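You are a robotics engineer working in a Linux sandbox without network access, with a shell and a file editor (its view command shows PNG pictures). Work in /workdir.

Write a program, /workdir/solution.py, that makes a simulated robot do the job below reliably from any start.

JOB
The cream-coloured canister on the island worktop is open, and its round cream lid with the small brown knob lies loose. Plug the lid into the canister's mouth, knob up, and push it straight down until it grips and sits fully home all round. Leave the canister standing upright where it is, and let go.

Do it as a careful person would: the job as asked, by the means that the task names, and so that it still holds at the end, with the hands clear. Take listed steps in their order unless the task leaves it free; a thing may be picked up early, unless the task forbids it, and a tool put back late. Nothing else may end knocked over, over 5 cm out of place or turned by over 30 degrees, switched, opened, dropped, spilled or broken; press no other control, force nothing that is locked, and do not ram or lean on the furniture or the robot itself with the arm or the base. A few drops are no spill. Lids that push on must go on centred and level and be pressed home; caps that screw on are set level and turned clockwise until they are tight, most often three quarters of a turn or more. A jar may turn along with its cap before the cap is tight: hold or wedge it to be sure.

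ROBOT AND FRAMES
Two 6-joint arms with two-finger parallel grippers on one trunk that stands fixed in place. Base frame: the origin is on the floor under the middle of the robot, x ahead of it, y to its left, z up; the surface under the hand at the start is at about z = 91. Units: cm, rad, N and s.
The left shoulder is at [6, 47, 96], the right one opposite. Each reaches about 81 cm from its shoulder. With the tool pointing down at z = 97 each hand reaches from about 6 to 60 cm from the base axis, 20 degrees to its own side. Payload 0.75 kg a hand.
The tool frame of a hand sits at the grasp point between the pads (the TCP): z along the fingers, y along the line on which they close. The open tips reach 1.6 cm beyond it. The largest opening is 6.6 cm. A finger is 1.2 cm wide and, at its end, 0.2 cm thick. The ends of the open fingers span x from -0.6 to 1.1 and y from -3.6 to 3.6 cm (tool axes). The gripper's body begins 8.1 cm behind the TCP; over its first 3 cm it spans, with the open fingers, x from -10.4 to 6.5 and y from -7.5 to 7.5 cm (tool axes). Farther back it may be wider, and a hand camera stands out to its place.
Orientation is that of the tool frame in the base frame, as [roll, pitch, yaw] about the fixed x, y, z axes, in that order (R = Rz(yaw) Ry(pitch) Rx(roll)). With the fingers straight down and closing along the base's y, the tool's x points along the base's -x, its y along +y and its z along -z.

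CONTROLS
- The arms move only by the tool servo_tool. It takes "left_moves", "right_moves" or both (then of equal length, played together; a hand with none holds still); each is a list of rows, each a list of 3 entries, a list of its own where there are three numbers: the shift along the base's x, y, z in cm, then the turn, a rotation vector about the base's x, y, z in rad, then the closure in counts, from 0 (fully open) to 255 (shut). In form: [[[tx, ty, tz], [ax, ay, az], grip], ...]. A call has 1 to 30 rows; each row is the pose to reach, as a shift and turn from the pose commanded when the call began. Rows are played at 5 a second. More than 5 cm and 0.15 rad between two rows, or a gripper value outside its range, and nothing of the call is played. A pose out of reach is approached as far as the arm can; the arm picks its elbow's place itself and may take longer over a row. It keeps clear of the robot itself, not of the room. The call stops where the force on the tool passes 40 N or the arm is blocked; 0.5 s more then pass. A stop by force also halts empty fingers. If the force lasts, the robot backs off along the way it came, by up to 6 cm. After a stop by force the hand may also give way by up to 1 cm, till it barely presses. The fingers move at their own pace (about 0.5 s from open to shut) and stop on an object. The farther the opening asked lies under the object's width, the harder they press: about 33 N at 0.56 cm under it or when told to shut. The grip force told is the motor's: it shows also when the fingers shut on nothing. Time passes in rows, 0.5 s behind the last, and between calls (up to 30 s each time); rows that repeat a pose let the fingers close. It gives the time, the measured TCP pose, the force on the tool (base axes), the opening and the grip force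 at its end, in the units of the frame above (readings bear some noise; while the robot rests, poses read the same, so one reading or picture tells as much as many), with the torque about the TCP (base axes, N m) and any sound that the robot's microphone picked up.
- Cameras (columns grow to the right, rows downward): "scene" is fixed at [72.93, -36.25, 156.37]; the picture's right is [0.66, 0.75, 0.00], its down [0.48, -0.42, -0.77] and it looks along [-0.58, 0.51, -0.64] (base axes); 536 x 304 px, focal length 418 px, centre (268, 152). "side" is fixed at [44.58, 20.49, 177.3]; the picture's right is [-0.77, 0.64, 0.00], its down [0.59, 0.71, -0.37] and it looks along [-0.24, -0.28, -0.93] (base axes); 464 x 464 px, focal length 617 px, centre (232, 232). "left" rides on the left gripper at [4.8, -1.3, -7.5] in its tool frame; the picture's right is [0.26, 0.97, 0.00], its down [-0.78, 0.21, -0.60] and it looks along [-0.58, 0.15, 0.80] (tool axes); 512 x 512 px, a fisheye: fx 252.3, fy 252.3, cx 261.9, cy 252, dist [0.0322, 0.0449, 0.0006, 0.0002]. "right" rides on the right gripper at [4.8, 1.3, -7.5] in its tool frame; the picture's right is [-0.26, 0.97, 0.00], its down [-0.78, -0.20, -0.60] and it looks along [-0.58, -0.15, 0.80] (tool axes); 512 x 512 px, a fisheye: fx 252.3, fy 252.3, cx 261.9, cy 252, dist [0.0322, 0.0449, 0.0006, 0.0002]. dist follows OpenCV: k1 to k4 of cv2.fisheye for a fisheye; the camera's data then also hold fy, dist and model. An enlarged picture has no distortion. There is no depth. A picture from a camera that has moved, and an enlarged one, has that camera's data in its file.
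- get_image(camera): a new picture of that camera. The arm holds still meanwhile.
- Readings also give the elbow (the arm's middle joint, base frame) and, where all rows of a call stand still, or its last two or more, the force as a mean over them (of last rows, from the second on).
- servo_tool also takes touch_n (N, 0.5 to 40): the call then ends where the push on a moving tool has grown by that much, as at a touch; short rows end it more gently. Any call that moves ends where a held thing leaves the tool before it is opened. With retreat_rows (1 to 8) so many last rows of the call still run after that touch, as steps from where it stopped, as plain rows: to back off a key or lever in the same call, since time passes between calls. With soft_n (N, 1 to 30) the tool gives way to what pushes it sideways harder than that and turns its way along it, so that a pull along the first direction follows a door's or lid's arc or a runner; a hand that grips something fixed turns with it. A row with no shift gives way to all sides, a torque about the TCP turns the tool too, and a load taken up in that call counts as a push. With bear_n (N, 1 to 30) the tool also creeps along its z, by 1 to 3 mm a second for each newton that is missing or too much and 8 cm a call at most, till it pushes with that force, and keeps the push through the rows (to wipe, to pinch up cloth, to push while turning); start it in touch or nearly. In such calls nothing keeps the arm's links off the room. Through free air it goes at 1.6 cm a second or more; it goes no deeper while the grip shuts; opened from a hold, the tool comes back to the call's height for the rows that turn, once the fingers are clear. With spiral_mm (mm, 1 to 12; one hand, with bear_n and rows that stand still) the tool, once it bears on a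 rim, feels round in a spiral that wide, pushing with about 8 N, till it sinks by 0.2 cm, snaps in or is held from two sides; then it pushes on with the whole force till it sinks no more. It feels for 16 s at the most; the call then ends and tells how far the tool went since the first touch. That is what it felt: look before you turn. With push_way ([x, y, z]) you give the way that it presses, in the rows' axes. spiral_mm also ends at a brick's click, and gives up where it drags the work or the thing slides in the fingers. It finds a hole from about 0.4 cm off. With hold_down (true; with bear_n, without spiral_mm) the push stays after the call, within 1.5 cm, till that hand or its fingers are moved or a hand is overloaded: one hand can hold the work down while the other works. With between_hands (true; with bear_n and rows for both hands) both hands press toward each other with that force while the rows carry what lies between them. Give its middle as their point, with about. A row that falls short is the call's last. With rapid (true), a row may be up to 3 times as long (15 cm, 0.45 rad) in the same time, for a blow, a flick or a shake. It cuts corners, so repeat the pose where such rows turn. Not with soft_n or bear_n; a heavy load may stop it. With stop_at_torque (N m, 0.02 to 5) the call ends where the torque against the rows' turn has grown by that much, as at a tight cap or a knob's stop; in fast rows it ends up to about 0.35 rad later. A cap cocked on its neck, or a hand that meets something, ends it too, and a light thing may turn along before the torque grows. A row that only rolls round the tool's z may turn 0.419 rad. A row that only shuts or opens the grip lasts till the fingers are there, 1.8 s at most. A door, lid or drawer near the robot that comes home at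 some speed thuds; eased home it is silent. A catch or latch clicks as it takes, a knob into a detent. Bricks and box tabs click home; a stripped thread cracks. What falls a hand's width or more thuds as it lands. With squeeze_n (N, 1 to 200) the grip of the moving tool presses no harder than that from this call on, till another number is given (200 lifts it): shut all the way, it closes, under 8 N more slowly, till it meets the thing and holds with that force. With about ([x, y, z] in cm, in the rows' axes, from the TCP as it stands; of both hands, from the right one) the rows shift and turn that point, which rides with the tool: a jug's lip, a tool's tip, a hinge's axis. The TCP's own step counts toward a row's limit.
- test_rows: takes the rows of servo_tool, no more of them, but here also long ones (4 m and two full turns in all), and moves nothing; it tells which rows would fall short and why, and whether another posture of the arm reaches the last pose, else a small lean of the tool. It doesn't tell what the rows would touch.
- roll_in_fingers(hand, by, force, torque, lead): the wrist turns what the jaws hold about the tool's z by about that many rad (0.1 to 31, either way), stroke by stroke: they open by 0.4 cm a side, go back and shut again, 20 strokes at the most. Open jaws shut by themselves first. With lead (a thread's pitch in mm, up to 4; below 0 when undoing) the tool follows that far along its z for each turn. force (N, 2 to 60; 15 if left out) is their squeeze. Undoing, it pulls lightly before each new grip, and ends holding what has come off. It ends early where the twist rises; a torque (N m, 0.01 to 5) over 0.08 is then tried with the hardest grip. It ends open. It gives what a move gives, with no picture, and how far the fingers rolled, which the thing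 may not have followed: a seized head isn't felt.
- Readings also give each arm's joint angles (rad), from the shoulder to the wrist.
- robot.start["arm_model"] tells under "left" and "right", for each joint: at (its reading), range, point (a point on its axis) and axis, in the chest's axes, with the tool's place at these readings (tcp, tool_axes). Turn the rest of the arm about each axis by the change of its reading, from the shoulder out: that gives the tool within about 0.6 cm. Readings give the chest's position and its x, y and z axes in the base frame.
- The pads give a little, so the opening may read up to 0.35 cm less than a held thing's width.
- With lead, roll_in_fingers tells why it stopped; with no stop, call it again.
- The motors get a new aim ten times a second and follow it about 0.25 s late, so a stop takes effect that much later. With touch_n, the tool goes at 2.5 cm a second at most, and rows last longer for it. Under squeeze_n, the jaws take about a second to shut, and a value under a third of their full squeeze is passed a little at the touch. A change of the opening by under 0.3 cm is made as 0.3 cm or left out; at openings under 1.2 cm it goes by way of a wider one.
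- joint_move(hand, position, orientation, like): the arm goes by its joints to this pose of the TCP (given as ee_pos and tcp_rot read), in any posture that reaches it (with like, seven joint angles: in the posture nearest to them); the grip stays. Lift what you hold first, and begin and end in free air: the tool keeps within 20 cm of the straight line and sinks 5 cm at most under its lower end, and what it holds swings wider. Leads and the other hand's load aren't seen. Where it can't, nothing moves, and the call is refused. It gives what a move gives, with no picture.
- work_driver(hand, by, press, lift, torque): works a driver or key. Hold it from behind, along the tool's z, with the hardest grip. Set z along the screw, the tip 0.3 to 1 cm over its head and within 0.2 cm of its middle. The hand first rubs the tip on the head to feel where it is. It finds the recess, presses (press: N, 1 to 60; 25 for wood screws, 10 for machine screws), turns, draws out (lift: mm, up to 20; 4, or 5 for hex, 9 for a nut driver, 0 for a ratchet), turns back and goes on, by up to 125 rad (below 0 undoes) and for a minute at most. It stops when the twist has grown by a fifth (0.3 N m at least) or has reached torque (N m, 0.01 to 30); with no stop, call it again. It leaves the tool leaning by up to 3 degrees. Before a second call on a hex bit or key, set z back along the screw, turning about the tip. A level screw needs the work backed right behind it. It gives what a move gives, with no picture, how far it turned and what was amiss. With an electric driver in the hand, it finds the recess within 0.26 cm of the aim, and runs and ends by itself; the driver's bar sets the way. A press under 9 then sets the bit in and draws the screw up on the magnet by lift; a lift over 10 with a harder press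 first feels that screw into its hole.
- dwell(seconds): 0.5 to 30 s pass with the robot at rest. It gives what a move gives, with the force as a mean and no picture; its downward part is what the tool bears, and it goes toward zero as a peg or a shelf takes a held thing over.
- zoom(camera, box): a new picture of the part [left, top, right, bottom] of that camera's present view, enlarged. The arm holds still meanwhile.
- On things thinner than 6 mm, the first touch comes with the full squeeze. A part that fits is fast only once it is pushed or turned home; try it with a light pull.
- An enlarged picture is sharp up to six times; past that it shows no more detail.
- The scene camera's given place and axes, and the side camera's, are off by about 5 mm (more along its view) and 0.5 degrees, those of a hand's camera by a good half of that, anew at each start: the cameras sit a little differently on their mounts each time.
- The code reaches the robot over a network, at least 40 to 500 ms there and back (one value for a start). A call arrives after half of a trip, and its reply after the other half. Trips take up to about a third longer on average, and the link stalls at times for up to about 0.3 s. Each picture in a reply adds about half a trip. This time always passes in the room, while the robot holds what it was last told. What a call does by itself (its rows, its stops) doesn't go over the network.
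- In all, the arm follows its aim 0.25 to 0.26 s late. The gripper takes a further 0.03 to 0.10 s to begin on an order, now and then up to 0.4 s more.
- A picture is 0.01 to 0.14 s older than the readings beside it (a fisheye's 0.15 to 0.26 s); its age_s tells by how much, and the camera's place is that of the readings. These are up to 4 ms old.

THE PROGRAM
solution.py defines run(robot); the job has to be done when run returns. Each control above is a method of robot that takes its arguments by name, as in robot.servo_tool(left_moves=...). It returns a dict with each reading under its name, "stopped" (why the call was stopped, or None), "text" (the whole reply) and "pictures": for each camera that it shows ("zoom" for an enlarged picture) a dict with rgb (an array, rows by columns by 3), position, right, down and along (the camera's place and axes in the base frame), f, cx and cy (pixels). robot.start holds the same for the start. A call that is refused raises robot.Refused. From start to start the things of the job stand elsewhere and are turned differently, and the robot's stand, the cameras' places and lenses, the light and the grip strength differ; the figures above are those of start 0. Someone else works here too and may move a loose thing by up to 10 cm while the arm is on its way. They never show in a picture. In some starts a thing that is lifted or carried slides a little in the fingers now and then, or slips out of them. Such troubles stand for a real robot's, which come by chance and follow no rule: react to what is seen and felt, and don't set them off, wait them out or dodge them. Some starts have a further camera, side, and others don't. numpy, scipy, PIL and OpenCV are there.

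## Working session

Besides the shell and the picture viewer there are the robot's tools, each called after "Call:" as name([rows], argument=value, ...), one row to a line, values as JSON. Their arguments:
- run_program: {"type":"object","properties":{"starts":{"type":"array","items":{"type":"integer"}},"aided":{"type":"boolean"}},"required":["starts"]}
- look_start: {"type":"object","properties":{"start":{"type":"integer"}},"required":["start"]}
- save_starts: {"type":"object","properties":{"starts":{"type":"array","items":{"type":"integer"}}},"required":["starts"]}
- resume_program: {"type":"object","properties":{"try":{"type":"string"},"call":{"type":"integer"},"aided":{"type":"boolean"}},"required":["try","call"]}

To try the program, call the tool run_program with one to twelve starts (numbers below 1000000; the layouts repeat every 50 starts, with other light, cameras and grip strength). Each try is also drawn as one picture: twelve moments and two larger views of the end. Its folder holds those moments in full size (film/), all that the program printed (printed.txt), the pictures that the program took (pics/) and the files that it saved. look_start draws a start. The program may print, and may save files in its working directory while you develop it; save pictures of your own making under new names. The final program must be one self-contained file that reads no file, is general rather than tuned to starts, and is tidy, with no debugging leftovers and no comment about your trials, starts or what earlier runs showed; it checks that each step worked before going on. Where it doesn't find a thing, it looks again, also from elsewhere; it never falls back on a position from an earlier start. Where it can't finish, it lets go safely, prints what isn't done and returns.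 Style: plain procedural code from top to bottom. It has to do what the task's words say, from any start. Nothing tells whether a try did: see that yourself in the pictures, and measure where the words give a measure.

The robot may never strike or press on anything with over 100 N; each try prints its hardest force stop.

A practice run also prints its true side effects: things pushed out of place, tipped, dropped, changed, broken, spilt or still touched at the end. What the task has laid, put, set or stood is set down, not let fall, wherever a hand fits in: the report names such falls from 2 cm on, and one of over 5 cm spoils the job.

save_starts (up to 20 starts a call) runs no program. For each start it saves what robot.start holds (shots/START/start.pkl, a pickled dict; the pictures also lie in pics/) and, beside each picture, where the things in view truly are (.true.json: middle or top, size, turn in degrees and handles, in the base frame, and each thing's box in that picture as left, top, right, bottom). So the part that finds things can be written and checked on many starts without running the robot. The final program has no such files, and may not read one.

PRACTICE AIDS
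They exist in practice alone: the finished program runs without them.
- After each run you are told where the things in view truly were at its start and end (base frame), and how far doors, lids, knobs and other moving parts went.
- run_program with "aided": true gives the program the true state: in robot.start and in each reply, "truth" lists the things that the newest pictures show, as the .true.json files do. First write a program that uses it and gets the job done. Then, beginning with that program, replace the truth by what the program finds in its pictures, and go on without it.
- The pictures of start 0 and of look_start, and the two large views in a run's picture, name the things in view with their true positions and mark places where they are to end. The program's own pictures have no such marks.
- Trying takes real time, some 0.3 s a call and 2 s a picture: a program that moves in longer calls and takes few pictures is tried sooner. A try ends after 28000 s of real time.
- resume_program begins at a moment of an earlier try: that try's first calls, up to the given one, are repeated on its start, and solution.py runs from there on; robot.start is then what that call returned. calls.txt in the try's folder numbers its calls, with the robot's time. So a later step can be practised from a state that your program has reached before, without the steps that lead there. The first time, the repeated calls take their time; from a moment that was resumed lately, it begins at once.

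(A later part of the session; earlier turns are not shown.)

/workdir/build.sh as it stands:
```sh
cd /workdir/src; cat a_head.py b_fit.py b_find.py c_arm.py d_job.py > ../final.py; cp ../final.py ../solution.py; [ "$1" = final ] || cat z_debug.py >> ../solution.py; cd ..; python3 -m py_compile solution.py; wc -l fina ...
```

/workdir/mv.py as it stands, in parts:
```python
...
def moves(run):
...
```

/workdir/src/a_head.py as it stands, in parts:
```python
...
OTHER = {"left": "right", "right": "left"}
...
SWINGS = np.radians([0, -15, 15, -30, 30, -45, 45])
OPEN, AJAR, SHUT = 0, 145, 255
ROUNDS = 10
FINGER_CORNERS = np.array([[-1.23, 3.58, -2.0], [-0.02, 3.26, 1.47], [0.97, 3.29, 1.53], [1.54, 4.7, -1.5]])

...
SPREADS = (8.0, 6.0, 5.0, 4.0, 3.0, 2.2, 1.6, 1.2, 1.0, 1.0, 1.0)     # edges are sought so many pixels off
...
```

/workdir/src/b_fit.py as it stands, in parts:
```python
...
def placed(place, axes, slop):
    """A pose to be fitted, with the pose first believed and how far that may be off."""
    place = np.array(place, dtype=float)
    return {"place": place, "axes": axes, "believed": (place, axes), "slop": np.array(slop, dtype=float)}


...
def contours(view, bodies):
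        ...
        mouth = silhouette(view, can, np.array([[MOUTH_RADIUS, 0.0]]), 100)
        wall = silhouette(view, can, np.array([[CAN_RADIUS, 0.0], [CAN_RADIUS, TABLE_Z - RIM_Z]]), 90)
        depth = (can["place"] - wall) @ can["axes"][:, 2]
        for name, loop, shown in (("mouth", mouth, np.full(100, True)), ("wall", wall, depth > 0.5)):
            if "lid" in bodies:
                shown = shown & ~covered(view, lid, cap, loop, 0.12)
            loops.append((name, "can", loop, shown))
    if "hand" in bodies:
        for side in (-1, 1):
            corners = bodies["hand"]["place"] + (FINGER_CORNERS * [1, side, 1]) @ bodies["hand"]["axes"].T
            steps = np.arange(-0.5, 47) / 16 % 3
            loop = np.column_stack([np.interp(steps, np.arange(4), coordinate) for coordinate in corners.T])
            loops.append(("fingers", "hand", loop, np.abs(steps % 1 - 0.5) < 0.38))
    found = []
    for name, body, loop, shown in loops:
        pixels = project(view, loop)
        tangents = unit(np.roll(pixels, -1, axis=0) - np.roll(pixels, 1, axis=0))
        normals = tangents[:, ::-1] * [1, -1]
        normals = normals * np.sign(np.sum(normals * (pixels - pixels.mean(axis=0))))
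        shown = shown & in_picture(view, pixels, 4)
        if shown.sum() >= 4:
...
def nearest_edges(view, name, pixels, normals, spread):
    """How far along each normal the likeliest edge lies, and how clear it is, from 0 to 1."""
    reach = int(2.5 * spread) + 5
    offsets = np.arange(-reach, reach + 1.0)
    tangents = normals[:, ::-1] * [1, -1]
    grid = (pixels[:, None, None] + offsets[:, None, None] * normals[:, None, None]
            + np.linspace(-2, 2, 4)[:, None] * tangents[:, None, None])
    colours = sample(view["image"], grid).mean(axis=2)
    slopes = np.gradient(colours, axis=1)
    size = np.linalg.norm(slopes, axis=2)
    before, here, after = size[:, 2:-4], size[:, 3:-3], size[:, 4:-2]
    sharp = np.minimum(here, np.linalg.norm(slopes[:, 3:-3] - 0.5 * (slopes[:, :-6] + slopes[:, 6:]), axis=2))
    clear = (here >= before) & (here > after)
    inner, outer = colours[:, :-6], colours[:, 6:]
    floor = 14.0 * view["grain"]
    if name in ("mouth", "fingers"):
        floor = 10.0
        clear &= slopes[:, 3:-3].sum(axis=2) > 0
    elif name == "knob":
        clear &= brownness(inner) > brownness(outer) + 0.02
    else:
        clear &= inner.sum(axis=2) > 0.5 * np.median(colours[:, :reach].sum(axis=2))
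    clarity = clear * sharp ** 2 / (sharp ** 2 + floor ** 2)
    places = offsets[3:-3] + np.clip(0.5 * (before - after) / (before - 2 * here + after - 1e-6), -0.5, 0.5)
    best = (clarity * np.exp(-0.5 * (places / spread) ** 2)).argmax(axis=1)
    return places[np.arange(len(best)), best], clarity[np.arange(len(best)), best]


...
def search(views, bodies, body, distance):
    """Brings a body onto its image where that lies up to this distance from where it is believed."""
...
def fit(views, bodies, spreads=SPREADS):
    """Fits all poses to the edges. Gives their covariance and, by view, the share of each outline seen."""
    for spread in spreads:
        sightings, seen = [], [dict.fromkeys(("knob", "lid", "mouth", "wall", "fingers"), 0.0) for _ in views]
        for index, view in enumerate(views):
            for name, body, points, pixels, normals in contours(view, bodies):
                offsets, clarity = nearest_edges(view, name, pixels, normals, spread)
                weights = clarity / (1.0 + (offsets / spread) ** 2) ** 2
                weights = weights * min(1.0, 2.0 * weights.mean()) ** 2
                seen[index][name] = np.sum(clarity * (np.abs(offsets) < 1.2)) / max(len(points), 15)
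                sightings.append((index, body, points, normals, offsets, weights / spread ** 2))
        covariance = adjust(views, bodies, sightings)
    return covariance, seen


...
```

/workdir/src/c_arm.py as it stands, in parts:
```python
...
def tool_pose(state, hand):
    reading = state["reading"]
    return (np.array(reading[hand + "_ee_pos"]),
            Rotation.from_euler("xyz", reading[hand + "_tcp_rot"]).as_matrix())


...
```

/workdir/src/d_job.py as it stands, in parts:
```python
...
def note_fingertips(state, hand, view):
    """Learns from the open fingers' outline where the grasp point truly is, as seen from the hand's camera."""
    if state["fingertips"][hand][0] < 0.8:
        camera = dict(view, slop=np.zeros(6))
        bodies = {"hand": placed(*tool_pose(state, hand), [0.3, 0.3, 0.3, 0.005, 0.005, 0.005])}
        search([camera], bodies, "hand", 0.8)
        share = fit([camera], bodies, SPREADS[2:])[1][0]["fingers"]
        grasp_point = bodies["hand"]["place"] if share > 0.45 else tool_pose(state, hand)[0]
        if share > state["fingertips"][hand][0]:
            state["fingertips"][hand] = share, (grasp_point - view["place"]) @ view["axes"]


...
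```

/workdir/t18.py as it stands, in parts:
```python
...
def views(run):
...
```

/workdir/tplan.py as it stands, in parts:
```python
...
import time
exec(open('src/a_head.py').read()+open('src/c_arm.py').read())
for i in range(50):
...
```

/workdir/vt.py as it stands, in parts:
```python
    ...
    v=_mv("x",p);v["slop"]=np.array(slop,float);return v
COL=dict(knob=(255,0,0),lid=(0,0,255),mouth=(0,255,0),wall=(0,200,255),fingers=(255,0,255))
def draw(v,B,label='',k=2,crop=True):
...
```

View /workdir/my/m.png

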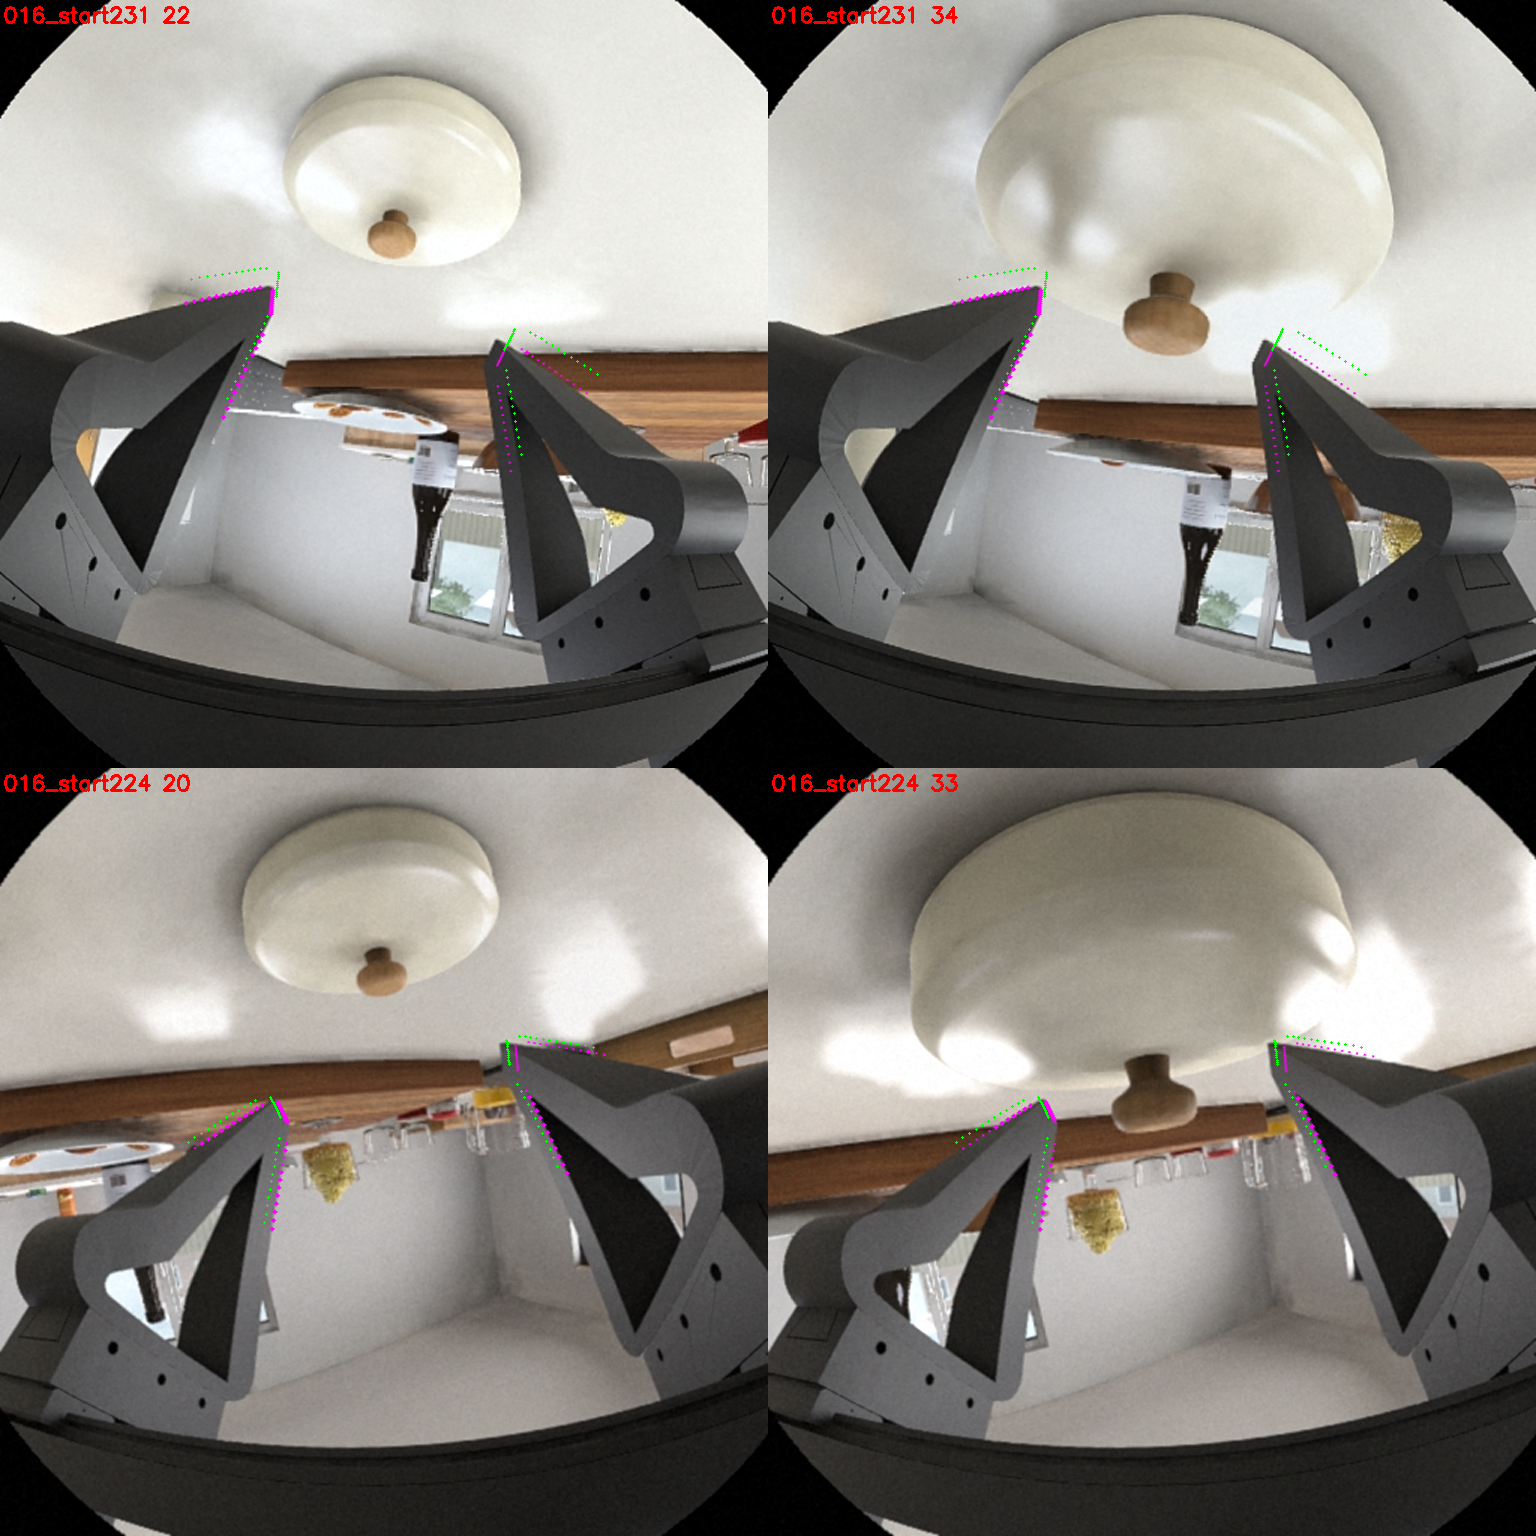

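```bash
cd /workdir && python3 - <<'E'
p='src/b_fit.py';s=open(p).read()
s=s.replace('''        for side in (-1, 1):
''','''        for name, side in zip(FINGERS, (-1, 1)):
''').replace('loops.append(("fingers", "hand"','loops.append((name, "hand"')
s=s.replace('if name in ("mouth", "fingers"):','if name == "mouth" or name in FINGERS:')
s=s.replace('("knob", "lid", "mouth", "wall", "fingers")','("knob", "lid", "mouth", "wall") + FINGERS')
s+='''

def fit_fingers(view, place, axes):
    """The share of the open fingers' outline that the hand's camera shows, and where their grasp point lies."""
    best = 0.0, place
    for depth in (0.0, -0.5, 0.5, -1.0, 1.0):
        cameras, bodies = [dict(view, slop=np.zeros(6))], {"hand": placed(place, axes, [0.5] * 3 + [0.005] * 3)}
        bodies["hand"]["place"] = place + depth * view["axes"][:, 2]
        search(cameras, bodies, "hand", 0.9)
        seen = fit(cameras, bodies, SPREADS[2:])[1][0]
        share = min(seen[name] for name in FINGERS)
        if share > max(best[0], 0.45):
            best = share, bodies["hand"]["place"]
        if share > 0.85:
            break
    return best
'''
open(p,'w').write(s)
p='src/a_head.py';s=open(p).read()
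s=s.replace("FINGER_CORNERS =",'FINGERS = ("one finger", "other finger")\nFINGER_CORNERS =').replace("0, 145, 255","0, 122, 255")
open(p,'w').write(s)
p='src/d_job.py';s=open(p).read()
old=s[s.index('        camera = dict(view, slop=np.zeros(6))'):s.index('        if share > state["fingertips"]')]
s=s.replace(old,'        share, grasp_point = fit_fingers(view, *tool_pose(state, hand))\n').replace('[hand][0] < 0.8:','[hand][0] < 0.85:')
open(p,'w').write(s)
E
sed -i "s/fingers=(255,0,255))/**dict.fromkeys(FINGERS,(255,0,255)))/" vt.py
cat > t19.py <<'E'
from t18 import *
import multiprocessing as mp
def one(d):
    run=d[5:];V=views(run);o=[]
    M=moves(run);G=[(m['hand'],m['after']['gripper_width']) for m in M if m['by']=='set_grip' and 'grasp' in m['ctx']]
    for h in OTHER:
        R=[(fit_fingers(v,p,A),p,A) for t,hh,v,p,A in V if hh==h][:4]
        if R:
            D=np.array([(r[1]-p)@A for r,p,A in R]);o.append(f"{h[0]} {[int(100*r[0]) for r,_,_ in R]} {np.median(D,0).round(2)} ±{np.ptp(D,axis=0).max():.2f} w{[w for g,w in G if g==h]}")
    return run[9:]+' '+' | '.join(o)
with mp.Pool(2) as P: print('\n'.join(P.map(one,sorted(glob.glob('runs/01[456]_*')))))
E
python3 t19.py
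```

```text
1 l [74, 58, 78, 81] [ 0.3  -0.33 -0.4 ] ±0.01 w[1.99]
15 r [0, 0, 0, 0] [0. 0. 0.] ±0.00 w[1.97]
18 l [88, 91, 95, 95] [ 0.31 -0.09 -0.56] ±0.01 w[1.96] | r [50, 70, 84, 82] [0.01 0.02 0.06] ±0.02 w[1.98, 1.93]
2 l [96, 90, 70, 71] [-0.24 -0.07 -0.2 ] ±0.02 w[2.02]
23 l [64, 78, 88, 88] [ 0.01 -0.25  0.1 ] ±0.79 w[2.01]
27 l [82, 91, 92, 91] [-0.06 -0.17 -0.13] ±0.01 w[2.01] | r [0, 66, 68, 72] [-0.63 -0.07  0.55] ±0.64 w[1.81]
3 r [48, 47, 75, 80] [-0.07  0.16 -0.09] ±0.02 w[1.99]
30 l [85, 46, 59, 63] [ 0.12 -0.06  0.17] ±0.01 w[1.98]
34 l [78, 87, 90, 92] [ 0.25 -0.02 -0.44] ±0.01 w[1.96]
43 l [57, 77, 83, 90] [ 0.17 -0.44  0.11] ±0.01 w[1.96]
44 l [74, 78, 85, 86] [-0.36 -0.08  0.1 ] ±0.02 w[1.95]
9 l [63, 84, 89, 92] [ 0.47 -0.01 -0.39] ±0.01 w[1.95] | r [55, 69, 76, 77] [0.29 0.18 0.02] ±0.00 w[1.95]
104 r [58, 79, 81, 81] [-0.08  0.07 -0.17] ±0.01 w[1.95]
106 l [86, 54, 74, 76] [ 0.03  0.09 -0.1 ] ±0.02 w[1.95]
107 r [0, 69, 75, 75] [ 0.2   0.18 -0.14] ±0.20 w[1.96, 2.0]
108 r [51, 0, 0, 0] [0. 0. 0.] ±0.57 w[2.0]
110 r [87, 0, 68, 75] [-0.64 -0.01  0.4 ] ±0.64 w[1.87]
111 l [61, 84, 87, 87] [-0.36 -0.14  0.12] ±0.03 w[1.96] | r [73, 78, 81, 85] [-0.33  0.19  0.01] ±0.01 w[1.98]
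112 l [53, 91, 93, 93] [-0.23 -0.06  0.14] ±0.01 w[1.96] | r [70, 74, 81, 86] [-0.37 -0.04 -0.05] ±0.01 w[1.95]
113 l [81, 86, 87, 88] [-0.19  0.06  0.27] ±0.01 w[1.98] | r [62, 75, 82, 83] [-0.05  0.07  0.12] ±0.01 w[1.95]
114 l [75, 84, 88, 90] [ 0.03 -0.14  0.27] ±0.01 w[1.94] | r [0, 67, 73, 73] [ 0.05 -0.03  0.07] ±0.08 w[2.0]
116 l [67, 80, 82, 85] [ 0.11 -0.37 -0.54] ±0.01 w[2.0] | r [67, 75, 81, 84] [-0.08  0.09  0.45] ±0.01 w[2.01]
23 l [56, 76, 88, 86] [ 0.   -0.25  0.1 ] ±0.02 w[2.01]
34 l [79, 87, 90, 92] [ 0.25 -0.02 -0.44] ±0.02 w[1.96] | r [0, 63, 70, 72] [ 0.17  0.1  -0.6 ] ±0.60 w[1.96]
217 l [67, 91, 94, 93] [ 0.15 -0.15  0.17] ±0.01 w[1.96] | r [69, 81, 80, 80] [-0.13 -0.07  0.44] ±0.00 w[2.0]
219 r [0, 53, 67, 71] [-0.19 -0.18  0.01] ±0.20 w[1.99]
220 l [54, 90, 92, 95] [-0.08 -0.   -0.05] ±0.03 w[2.01] | r [60, 0, 60, 62] [-0.26 -0.    0.01] ±0.26 w[2.01]
222 r [0, 69, 76, 76] [ 0.07  0.32 -0.14] ±0.33 w[1.99]
224 r [54, 0, 52, 63] [-0.37 -0.11  0.5 ] ±0.51 w[1.89]
225 r [0, 0, 62, 65] [ 0.09 -0.07 -0.09] ±0.19 w[1.95]
226 l [92, 92, 95, 97] [ 0.11 -0.06  0.28] ±0.01 w[1.95] | r [67, 79, 80, 82] [-0.15  0.41 -0.04] ±0.02 w[1.96]
228 l [62, 74, 81, 89] [-0.09 -0.31 -0.13] ±0.01 w[1.99]
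229 r [0, 66, 69, 73] [ 0.44 -0.1  -0.29] ±0.44 w[1.97]
231 l [60, 81, 92, 91] [-0.77 -0.22  0.47] ±0.01 w[0.0, 1.82] | r [0, 66, 73, 75] [-0.45  0.12  0.32] ±0.46 w[1.99]
232 l [81, 88, 90, 94] [ 0.14 -0.18 -0.44] ±0.01 w[1.96] | r [0, 0, 58, 60] [ 0.08 -0.08 -0.15] ±0.31 w[1.96]
233 r [46, 0, 0, 0] [0. 0. 0.] ±0.37 w[1.97]
```

```bash
cd /workdir && python3 - <<'E'
p='src/b_fit.py';s=open(p).read()
s=s.replace("share = min(seen[name] for name in FINGERS)","share = np.sqrt(seen[FINGERS[0]] * seen[FINGERS[1]])").replace("if share > max(best[0], 0.45):","if share > max(best[0], 0.5):")
open(p,'w').write(s)
E
sed -i 's/glob.glob(.runs\/01\[456\]_\*.)/glob.glob("runs\/01[46]_*")/' t19.py; python3 t19.py; sh build.sh
```

```text
1 l [83, 74, 86, 87] [ 0.3  -0.33 -0.4 ] ±0.01 w[1.99]
15 r [0, 0, 0, 0] [0. 0. 0.] ±0.00 w[1.97]
18 l [93, 93, 96, 96] [ 0.31 -0.09 -0.56] ±0.01 w[1.96] | r [59, 76, 86, 85] [0.01 0.02 0.06] ±0.02 w[1.98, 1.93]
2 l [97, 93, 80, 81] [-0.24 -0.07 -0.2 ] ±0.03 w[2.02]
23 l [76, 87, 93, 93] [ 0.   -0.25  0.1 ] ±0.02 w[2.01]
27 l [88, 93, 94, 93] [-0.06 -0.17 -0.13] ±0.01 w[2.01] | r [55, 73, 73, 77] [-0.63 -0.07  0.55] ±0.01 w[1.81]
3 r [62, 64, 80, 83] [-0.07  0.16 -0.09] ±0.02 w[1.99]
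30 l [91, 67, 76, 79] [ 0.12 -0.06  0.17] ±0.01 w[1.98]
34 l [79, 92, 93, 94] [ 0.25 -0.02 -0.44] ±0.01 w[1.96]
43 l [74, 86, 88, 92] [ 0.17 -0.44  0.11] ±0.01 w[1.96]
44 l [74, 84, 90, 90] [-0.36 -0.08  0.1 ] ±0.02 w[1.95]
9 l [77, 90, 93, 95] [ 0.47 -0.01 -0.39] ±0.01 w[1.95] | r [71, 80, 84, 85] [0.29 0.18 0.02] ±0.00 w[1.95]
217 l [74, 92, 94, 94] [ 0.15 -0.15  0.17] ±0.01 w[1.96] | r [81, 87, 87, 87] [-0.13 -0.07  0.44] ±0.00 w[2.0]
219 r [0, 71, 80, 81] [-0.19 -0.18  0.01] ±0.20 w[1.99]
220 l [67, 90, 94, 95] [-0.08 -0.   -0.05] ±0.03 w[2.01] | r [75, 65, 75, 77] [-0.26 -0.    0.01] ±0.01 w[2.01]
222 r [55, 81, 85, 85] [ 0.07  0.32 -0.14] ±0.02 w[1.99]
224 r [66, 51, 64, 73] [-0.38 -0.11  0.51] ±0.04 w[1.89]
225 r [0, 53, 73, 74] [ 0.17 -0.14 -0.19] ±0.19 w[1.95]
226 l [93, 95, 96, 98] [ 0.11 -0.06  0.28] ±0.01 w[1.95] | r [81, 88, 88, 89] [-0.15  0.41 -0.04] ±0.02 w[1.96]
228 l [77, 85, 88, 93] [-0.09 -0.31 -0.13] ±0.01 w[1.99]
229 r [0, 74, 77, 79] [ 0.44 -0.1  -0.29] ±0.44 w[1.97]
231 l [73, 85, 94, 94] [-0.77 -0.22  0.47] ±0.01 w[0.0, 1.82] | r [61, 79, 83, 85] [-0.46  0.13  0.33] ±0.03 w[1.99]
232 l [85, 92, 94, 96] [ 0.14 -0.18 -0.44] ±0.01 w[1.96] | r [0, 60, 71, 72] [ 0.17 -0.16 -0.31] ±0.31 w[1.96]
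233 r [62, 0, 0, 52] [0. 0. 0.] ±0.91 w[1.97]
1131 final.py
```

```bash
cd /workdir && ls && cat build.sh && wc -l src/*.py && cat src/a_head.py src/b_fit.py
```

```text
__pycache__
an1.py
an2.py
an3.py
build.sh
calib.py
common.py
dv.py
exp1.py
final.py
lib0.py
ls_starts.py
mont.py
mv.py
my
pics
reach.py
runs
sheet.py
shots
sm.py
solution.py
src
src_013
start0
t1.py
t10.py
t11.py
t12.py
t13.py
t14.py
t15.py
t16.py
t17.py
t18.py
t19.py
t2.py
t3.py
t4.py
t5.py
t6.py
t7.py
t8.py
t9.py
tplan.py
vt.py
cd /workdir/src; cat a_head.py b_fit.py b_find.py c_arm.py d_job.py > ../final.py; cp ../final.py ../solution.py; [ "$1" = final ] || cat z_debug.py >> ../solution.py; cd ..; python3 -m py_compile solution.py; wc -l final.py
   66 src/a_head.py
   62 src/b_find.py
  259 src/b_fit.py
  335 src/c_arm.py
  409 src/d_job.py
   94 src/z_aided.py
   61 src/z_debug.py
 1286 total
"""Put the knobbed lid on the open canister and press it home.

Lengths are in cm and angles in rad, in the robot's base frame, unless said otherwise.
"""
import cv2
import numpy as np
from scipy import ndimage
from scipy.spatial.transform import Rotation

UP = np.array([0.0, 0.0, 1.0])
OTHER = {"left": "right", "right": "left"}

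# The things. Profiles are (radius, height) pairs, with heights from the middle of the knob.
TABLE_Z = 91.0
RIM_Z = TABLE_Z + 13.5
CAN_RADIUS = 5.3
MOUTH_RADIUS = 5.2
LID_RADIUS = 5.6
KNOB_RADIUS = 1.05
KNOB_HEIGHT = 3.85          # middle of the knob over the lower edge of the lid's skirt
SEAT_DEPTH = 1.4            # the skirt reaches so far under the rim when the lid is home
HOME_Z = RIM_Z + KNOB_HEIGHT - SEAT_DEPTH
LID_PROFILE = np.array([[5.51, -3.85], [5.55, -3.67], [5.51, -2.28], [5.41, -2.09], [4.96, -1.71], [3.0, -1.39],
                        [0.5, -1.25]])
KNOB_PROFILE = np.array([[0.5, -0.6], [1.03, -0.23], [1.07, -0.04], [1.02, 0.29], [0.69, 0.54], [0.1, 0.56]])

# The arms.
JOINTS = [0, 1, 3, 4, 5, 6]                                  # the joints that turn
JOINT_PLAY = np.array([3, 19, 8, 1, 3, 1]) * 1e-3            # half of the friction's dead band
KNOB_IN_TOOL = np.array([0.4, 0.0, 0.8])                     # where the pads hold the knob
ARM_LENGTH, MAX_SPAN = 60.6, 57.5                            # from shoulder to wrist: stretched, and as used
MIN_BEND = 0.2
TRAVEL_Z = RIM_Z + KNOB_HEIGHT + 4.0                         # a held lid clears the canister
TILTS = np.radians([28, 34, 40, 46, 52, 58, 64])              # of the fingers, from straight down
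BEST_TILT = np.radians(40)
RELAY_COST = 2.5                                             # of passing the lid from hand to hand by the worktop
SWINGS = np.radians([0, -15, 15, -30, 30, -45, 45])
OPEN, AJAR, SHUT = 0, 122, 255
ROUNDS = 10
FINGERS = ("one finger", "other finger")
FINGER_CORNERS = np.array([[-1.23, 3.58, -2.0], [-0.02, 3.26, 1.47], [0.97, 3.29, 1.53], [1.54, 4.7, -1.5]])

# The cameras. A slop tells how far a pose may be off: three shifts, then three turns.
FIXED_CAMERA_SLOP = [0.5, 0.5, 0.5, 0.01, 0.01, 0.01]
HAND_CAMERA_SLOP = [1.0, 1.0, 1.0, 0.06, 0.06, 0.06]
SPREADS = (8.0, 6.0, 5.0, 4.0, 3.0, 2.2, 1.6, 1.2, 1.0, 1.0, 1.0)     # edges are sought so many pixels off
CELL = 0.35
MAP = np.dstack(np.meshgrid(np.arange(10.0, 90.0, CELL), np.arange(-60.0, 55.0, CELL), indexing="ij"))


class Setback(Exception):
    """A step did not work; the job goes on from a fresh look."""


def turn(vector):
    return Rotation.from_rotvec(vector).as_matrix()


def turn_between(start, goal):
    return Rotation.from_matrix(goal @ start.T).as_rotvec()


def unit(vectors):
    return vectors / (np.linalg.norm(vectors, axis=-1, keepdims=True) + 1e-12)



# ---------------------------------------------------------------- pictures

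def make_view(camera, picture):
    """A picture with its edges and its camera's pose."""
    image = cv2.GaussianBlur(picture["rgb"].astype(np.float32), (0, 0), 0.7)
    detail = cv2.GaussianBlur(image, (0, 0), 0.8) - cv2.GaussianBlur(image, (0, 0), 2.5)
    detail = detail @ np.float32([0.3, 0.3, 0.4])
    slope = np.dstack(np.gradient(detail)[::-1])
    size = np.linalg.norm(slope, axis=2, keepdims=True)
    grain = max(float(np.percentile(size[(image.min(axis=2) < 250) & (image.max(axis=2) > 60)], 30)), 0.06)
    axes = np.column_stack([picture["right"], picture["down"], picture["along"]])
    view = placed(picture["position"], axes, HAND_CAMERA_SLOP if camera in OTHER else FIXED_CAMERA_SLOP)
    view.update(camera=camera, lens=picture, image=image, grain=grain, slope=slope)
    return view


def placed(place, axes, slop):
    """A pose to be fitted, with the pose first believed and how far that may be off."""
    place = np.array(place, dtype=float)
    return {"place": place, "axes": axes, "believed": (place, axes), "slop": np.array(slop, dtype=float)}


def project(view, points):
    lens = view["lens"]
    x, y, z = np.moveaxis((points - view["place"]) @ view["axes"], -1, 0)
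    if "dist" in lens:
        radius = np.hypot(x, y) + 1e-9
        angle = np.arctan2(radius, z)
        scale = angle * np.polyval(np.r_[lens["dist"][::-1], 1.0], angle ** 2) / radius
    else:
        scale = 1.0 / np.maximum(z, 1e-3)
    return np.stack([lens["cx"] + lens["f"] * x * scale, lens["cy"] + lens.get("fy", lens["f"]) * y * scale], -1)


def in_picture(view, pixels, margin):
    height, width = view["image"].shape[:2]
    inside = (pixels >= margin).all(-1) & (pixels <= np.array([width, height]) - 1 - margin).all(-1)
    if "dist" in view["lens"]:
        inside &= np.linalg.norm(pixels - [view["lens"]["cx"], view["lens"]["cy"]], axis=-1) < 1.15 * view["lens"]["f"]
    return inside


def sample(image, pixels):
    grid = pixels.reshape(len(pixels), -1, 2).astype(np.float32)
    values = cv2.remap(image, grid, None, cv2.INTER_LINEAR, borderMode=cv2.BORDER_REPLICATE)
    return values.reshape(pixels.shape[:-1] + image.shape[2:])


def circle(count):
    angles = np.arange(count) * 2 * np.pi / count
    return np.column_stack([np.cos(angles), np.sin(angles), np.zeros(count)])


# ---------------------------------------------------------------- outlines of the things

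def flattened(view, body, points):
    """The points as a distortion-free camera that looks straight at the body would see them."""
    ahead = unit(body["place"] - view["place"])
    right = unit(np.cross(view["axes"][:, 1], ahead))
    local = (points - view["place"]) @ np.column_stack([right, np.cross(ahead, right), ahead])
    return (1000.0 * local[:, :2] / np.maximum(local[:, 2:], 0.5)).astype(np.float32)


def silhouette(view, body, profile, count):
    """Evenly spaced points round the outline of a convex, turned shape."""
    shape = profile[:, :1, None] * circle(120) + profile[:, 1:, None] * UP
    points = body["place"] + shape.reshape(-1, 3) @ body["axes"].T
    flat = flattened(view, body, points)
    loop = cv2.convexHull(flat, returnPoints=False)[:, 0]
    loop = np.r_[loop, loop[0]]
    length = np.r_[0.0, np.cumsum(np.linalg.norm(np.diff(flat[loop], axis=0), axis=1))]
    steps = np.linspace(0.0, length[-1], count, endpoint=False)
    return np.column_stack([np.interp(steps, length, coordinate) for coordinate in points[loop].T])


def covered(view, body, loop, points, margin):
    """Which of the points lie within the loop, or closer to it than the margin, in this view."""
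    margin = margin * 1000.0 / np.linalg.norm(body["place"] - view["place"])
    polygon = flattened(view, body, loop)
    return np.array([cv2.pointPolygonTest(polygon, point, True) > -margin
                     for point in flattened(view, body, points).tolist()])


def contours(view, bodies):
    """Name, body, points, pixels and outward normals of each outline that the view should show."""
    loops = []
    if "lid" in bodies:
        lid = bodies["lid"]
        knob, cap = silhouette(view, lid, KNOB_PROFILE, 30), silhouette(view, lid, LID_PROFILE, 110)
        head = silhouette(view, lid, np.r_[KNOB_PROFILE, LID_PROFILE[-1:]], 30)
        loops.append(("knob", "lid", knob, (knob - lid["place"]) @ lid["axes"][:, 2] > KNOB_PROFILE[1, 1] - 0.01))
        loops.append(("lid", "lid", cap, ~covered(view, lid, head, cap, 0.1)))
    if "can" in bodies:
        can = bodies["can"]
        mouth = silhouette(view, can, np.array([[MOUTH_RADIUS, 0.0]]), 100)
        wall = silhouette(view, can, np.array([[CAN_RADIUS, 0.0], [CAN_RADIUS, TABLE_Z - RIM_Z]]), 90)
        depth = (can["place"] - wall) @ can["axes"][:, 2]
        for name, loop, shown in (("mouth", mouth, np.full(100, True)), ("wall", wall, depth > 0.5)):
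            if "lid" in bodies:
                shown = shown & ~covered(view, lid, cap, loop, 0.12)
            loops.append((name, "can", loop, shown))
    if "hand" in bodies:
        for name, side in zip(FINGERS, (-1, 1)):
            corners = bodies["hand"]["place"] + (FINGER_CORNERS * [1, side, 1]) @ bodies["hand"]["axes"].T
            steps = np.arange(-0.5, 47) / 16 % 3
            loop = np.column_stack([np.interp(steps, np.arange(4), coordinate) for coordinate in corners.T])
            loops.append((name, "hand", loop, np.abs(steps % 1 - 0.5) < 0.38))
    found = []
    for name, body, loop, shown in loops:
        pixels = project(view, loop)
        tangents = unit(np.roll(pixels, -1, axis=0) - np.roll(pixels, 1, axis=0))
        normals = tangents[:, ::-1] * [1, -1]
        normals = normals * np.sign(np.sum(normals * (pixels - pixels.mean(axis=0))))
        shown = shown & in_picture(view, pixels, 4)
        if shown.sum() >= 4:
            found.append((name, body, loop[shown], pixels[shown], normals[shown]))
    return found


# ---------------------------------------------------------------- fitting the outlines to the pictures

def best_shift(view, pixels, normals, reach, dark_inside):
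    """The shift, in pixels, that lays an outline best on the picture's edges."""
    floor = 3.0 if dark_inside else 5.0 * view["grain"]
    slope = view["slope"] / np.hypot(np.linalg.norm(view["slope"], axis=2, keepdims=True), floor)
    slope = np.pad(slope, [(reach, reach), (reach, reach), (0, 0)])
    votes = np.zeros((2 * reach + 1, 2 * reach + 1))
    for (column, row), normal in zip(np.rint(pixels).astype(int), normals):
        window = slope[row:row + 2 * reach + 1, column:column + 2 * reach + 1]
        across, along = window @ normal, window @ (normal[::-1] * [1, -1])
        votes += (np.maximum(across, 0.0) if dark_inside else across) ** 4 - 0.5 * along ** 4
    rows, columns = np.mgrid[-reach:reach + 1, -reach:reach + 1]
    votes = cv2.GaussianBlur(votes, (0, 0), 2.0) * (1.0 - 0.15 * (rows ** 2 + columns ** 2) / reach ** 2)
    best = np.unravel_index(votes.argmax(), votes.shape)
    return np.array([columns[best], rows[best]])


def nearest_edges(view, name, pixels, normals, spread):
    """How far along each normal the likeliest edge lies, and how clear it is, from 0 to 1."""
    reach = int(2.5 * spread) + 5
    offsets = np.arange(-reach, reach + 1.0)
    tangents = normals[:, ::-1] * [1, -1]
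    grid = (pixels[:, None, None] + offsets[:, None, None] * normals[:, None, None]
            + np.linspace(-2, 2, 4)[:, None] * tangents[:, None, None])
    colours = sample(view["image"], grid).mean(axis=2)
    slopes = np.gradient(colours, axis=1)
    size = np.linalg.norm(slopes, axis=2)
    before, here, after = size[:, 2:-4], size[:, 3:-3], size[:, 4:-2]
    sharp = np.minimum(here, np.linalg.norm(slopes[:, 3:-3] - 0.5 * (slopes[:, :-6] + slopes[:, 6:]), axis=2))
    clear = (here >= before) & (here > after)
    inner, outer = colours[:, :-6], colours[:, 6:]
    floor = 14.0 * view["grain"]
    if name == "mouth" or name in FINGERS:
        floor = 10.0
        clear &= slopes[:, 3:-3].sum(axis=2) > 0
    elif name == "knob":
        clear &= brownness(inner) > brownness(outer) + 0.02
    else:
        clear &= inner.sum(axis=2) > 0.5 * np.median(colours[:, :reach].sum(axis=2))
    clarity = clear * sharp ** 2 / (sharp ** 2 + floor ** 2)
    places = offsets[3:-3] + np.clip(0.5 * (before - after) / (before - 2 * here + after - 1e-6), -0.5, 0.5)
    best = (clarity * np.exp(-0.5 * (places / spread) ** 2)).argmax(axis=1)
    return places[np.arange(len(best)), best], clarity[np.arange(len(best)), best]


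def brownness(colours):
    return (colours[..., 0] - colours[..., 2]) / (colours.sum(axis=-1) + 15.0)


def adjust(views, bodies, sightings):
    """Moves cameras and bodies toward the edges seen; gives the covariance of all their poses."""
    poses = list(bodies.values()) + views
    slop = np.concatenate([pose["slop"] for pose in poses]) + 1e-5
    drift = np.concatenate([np.r_[pose["place"] - pose["believed"][0], turn_between(pose["believed"][1], pose["axes"])]
                            for pose in poses])
    matrix, vector = np.diag(slop ** -2.0), -drift / slop ** 2
    for index, body, points, normals, offsets, weights in sightings:
        view = views[index]
        rates = np.column_stack([np.sum((project(view, points + step) - project(view, points - step)) * normals, axis=1)
                                 for step in 0.01 * np.eye(3)]) / 0.02
        rows = np.zeros((len(points), len(poses), 6))
        rows[:, list(bodies).index(body)] = np.c_[rates, np.cross(points - bodies[body]["place"], rates)]
        rows[:, len(bodies) + index] = -np.c_[rates, np.cross(points - view["place"], rates)]
        rows = rows.reshape(len(points), -1)
        matrix += rows.T @ (rows * weights[:, None])
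        vector += rows.T @ (offsets * weights)
    covariance = np.linalg.inv(matrix)
    for pose, step in zip(poses, (covariance @ vector).reshape(-1, 6)):
        pose["place"], pose["axes"] = pose["place"] + step[:3], turn(step[3:]) @ pose["axes"]
    return covariance


def search(views, bodies, body, distance):
    """Brings a body onto its image where that lies up to this distance from where it is believed."""
    sightings = []
    for index, view in enumerate(views):
        parts = [part for part in contours(view, bodies) if part[1] == body and part[0] != "wall"]
        if parts:
            points, pixels, normals = (np.concatenate([part[k] for part in parts]) for k in (2, 3, 4))
            scale = view["lens"]["f"] / np.linalg.norm(bodies[body]["place"] - view["place"])
            shift = best_shift(view, pixels, normals, int(distance * scale) + 2, body != "lid")
            sightings.append((index, body, points, normals, normals @ shift, np.full(len(points), 0.005)))
    adjust(views, bodies, sightings)


def fit(views, bodies, spreads=SPREADS):
    """Fits all poses to the edges. Gives their covariance and, by view, the share of each outline seen."""
    for spread in spreads:
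        sightings, seen = [], [dict.fromkeys(("knob", "lid", "mouth", "wall") + FINGERS, 0.0) for _ in views]
        for index, view in enumerate(views):
            for name, body, points, pixels, normals in contours(view, bodies):
                offsets, clarity = nearest_edges(view, name, pixels, normals, spread)
                weights = clarity / (1.0 + (offsets / spread) ** 2) ** 2
                weights = weights * min(1.0, 2.0 * weights.mean()) ** 2
                seen[index][name] = np.sum(clarity * (np.abs(offsets) < 1.2)) / max(len(points), 15)
                sightings.append((index, body, points, normals, offsets, weights / spread ** 2))
        covariance = adjust(views, bodies, sightings)
    return covariance, seen


def fit_lid(views, others, knob, axes, slop, distance):
    """The lid near this pose, with the other bodies; tries more starting poses till the outline fits."""
    ray, still, reach = unit(knob - views[0]["place"]), np.zeros(3), max(distance, 1.5)
    starts = [(still, still, 0.0)] * (distance == 0.0) + [(depth * ray, still, reach) for depth in (0.0, -1.5, 1.5)]
    starts += [(distance * way, still, reach) for way in circle(6) if distance > 2.0]
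    starts += [(still, 2.0 * slop[3] * way, reach) for way in circle(6) if slop[3] > 0.03]
    best = -1.0, None
    for shift, lean, reach in starts:
        cameras = [dict(view) for view in views]
        bodies = {name: dict(body) for name, body in others.items()}
        bodies["lid"] = placed(knob, axes, slop)
        bodies["lid"].update(place=knob + shift, axes=turn(lean) @ axes)
        if reach:
            search(cameras, bodies, "lid", reach)
        covariance, seen = fit(cameras, bodies, SPREADS if reach else SPREADS[3:])
        shares = sorted(0.8 * share["lid"] + 0.2 * share["knob"] for share in seen)
        quality = np.mean(shares[-2:]) if len(others) else shares[-1]
        if quality > best[0]:
            best = quality, (bodies, covariance, seen)
        if quality > 0.62:
            break
    return best[1]


def fit_fingers(view, place, axes):
    """The share of the open fingers' outline that the hand's camera shows, and where their grasp point lies."""
    best = 0.0, place
    for depth in (0.0, -0.5, 0.5, -1.0, 1.0):
        cameras, bodies = [dict(view, slop=np.zeros(6))], {"hand": placed(place, axes, [0.5] * 3 + [0.005] * 3)}
        bodies["hand"]["place"] = place + depth * view["axes"][:, 2]
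        search(cameras, bodies, "hand", 0.9)
        seen = fit(cameras, bodies, SPREADS[2:])[1][0]
        share = np.sqrt(seen[FINGERS[0]] * seen[FINGERS[1]])
        if share > max(best[0], 0.5):
            best = share, bodies["hand"]["place"]
        if share > 0.85:
            break
    return best
```

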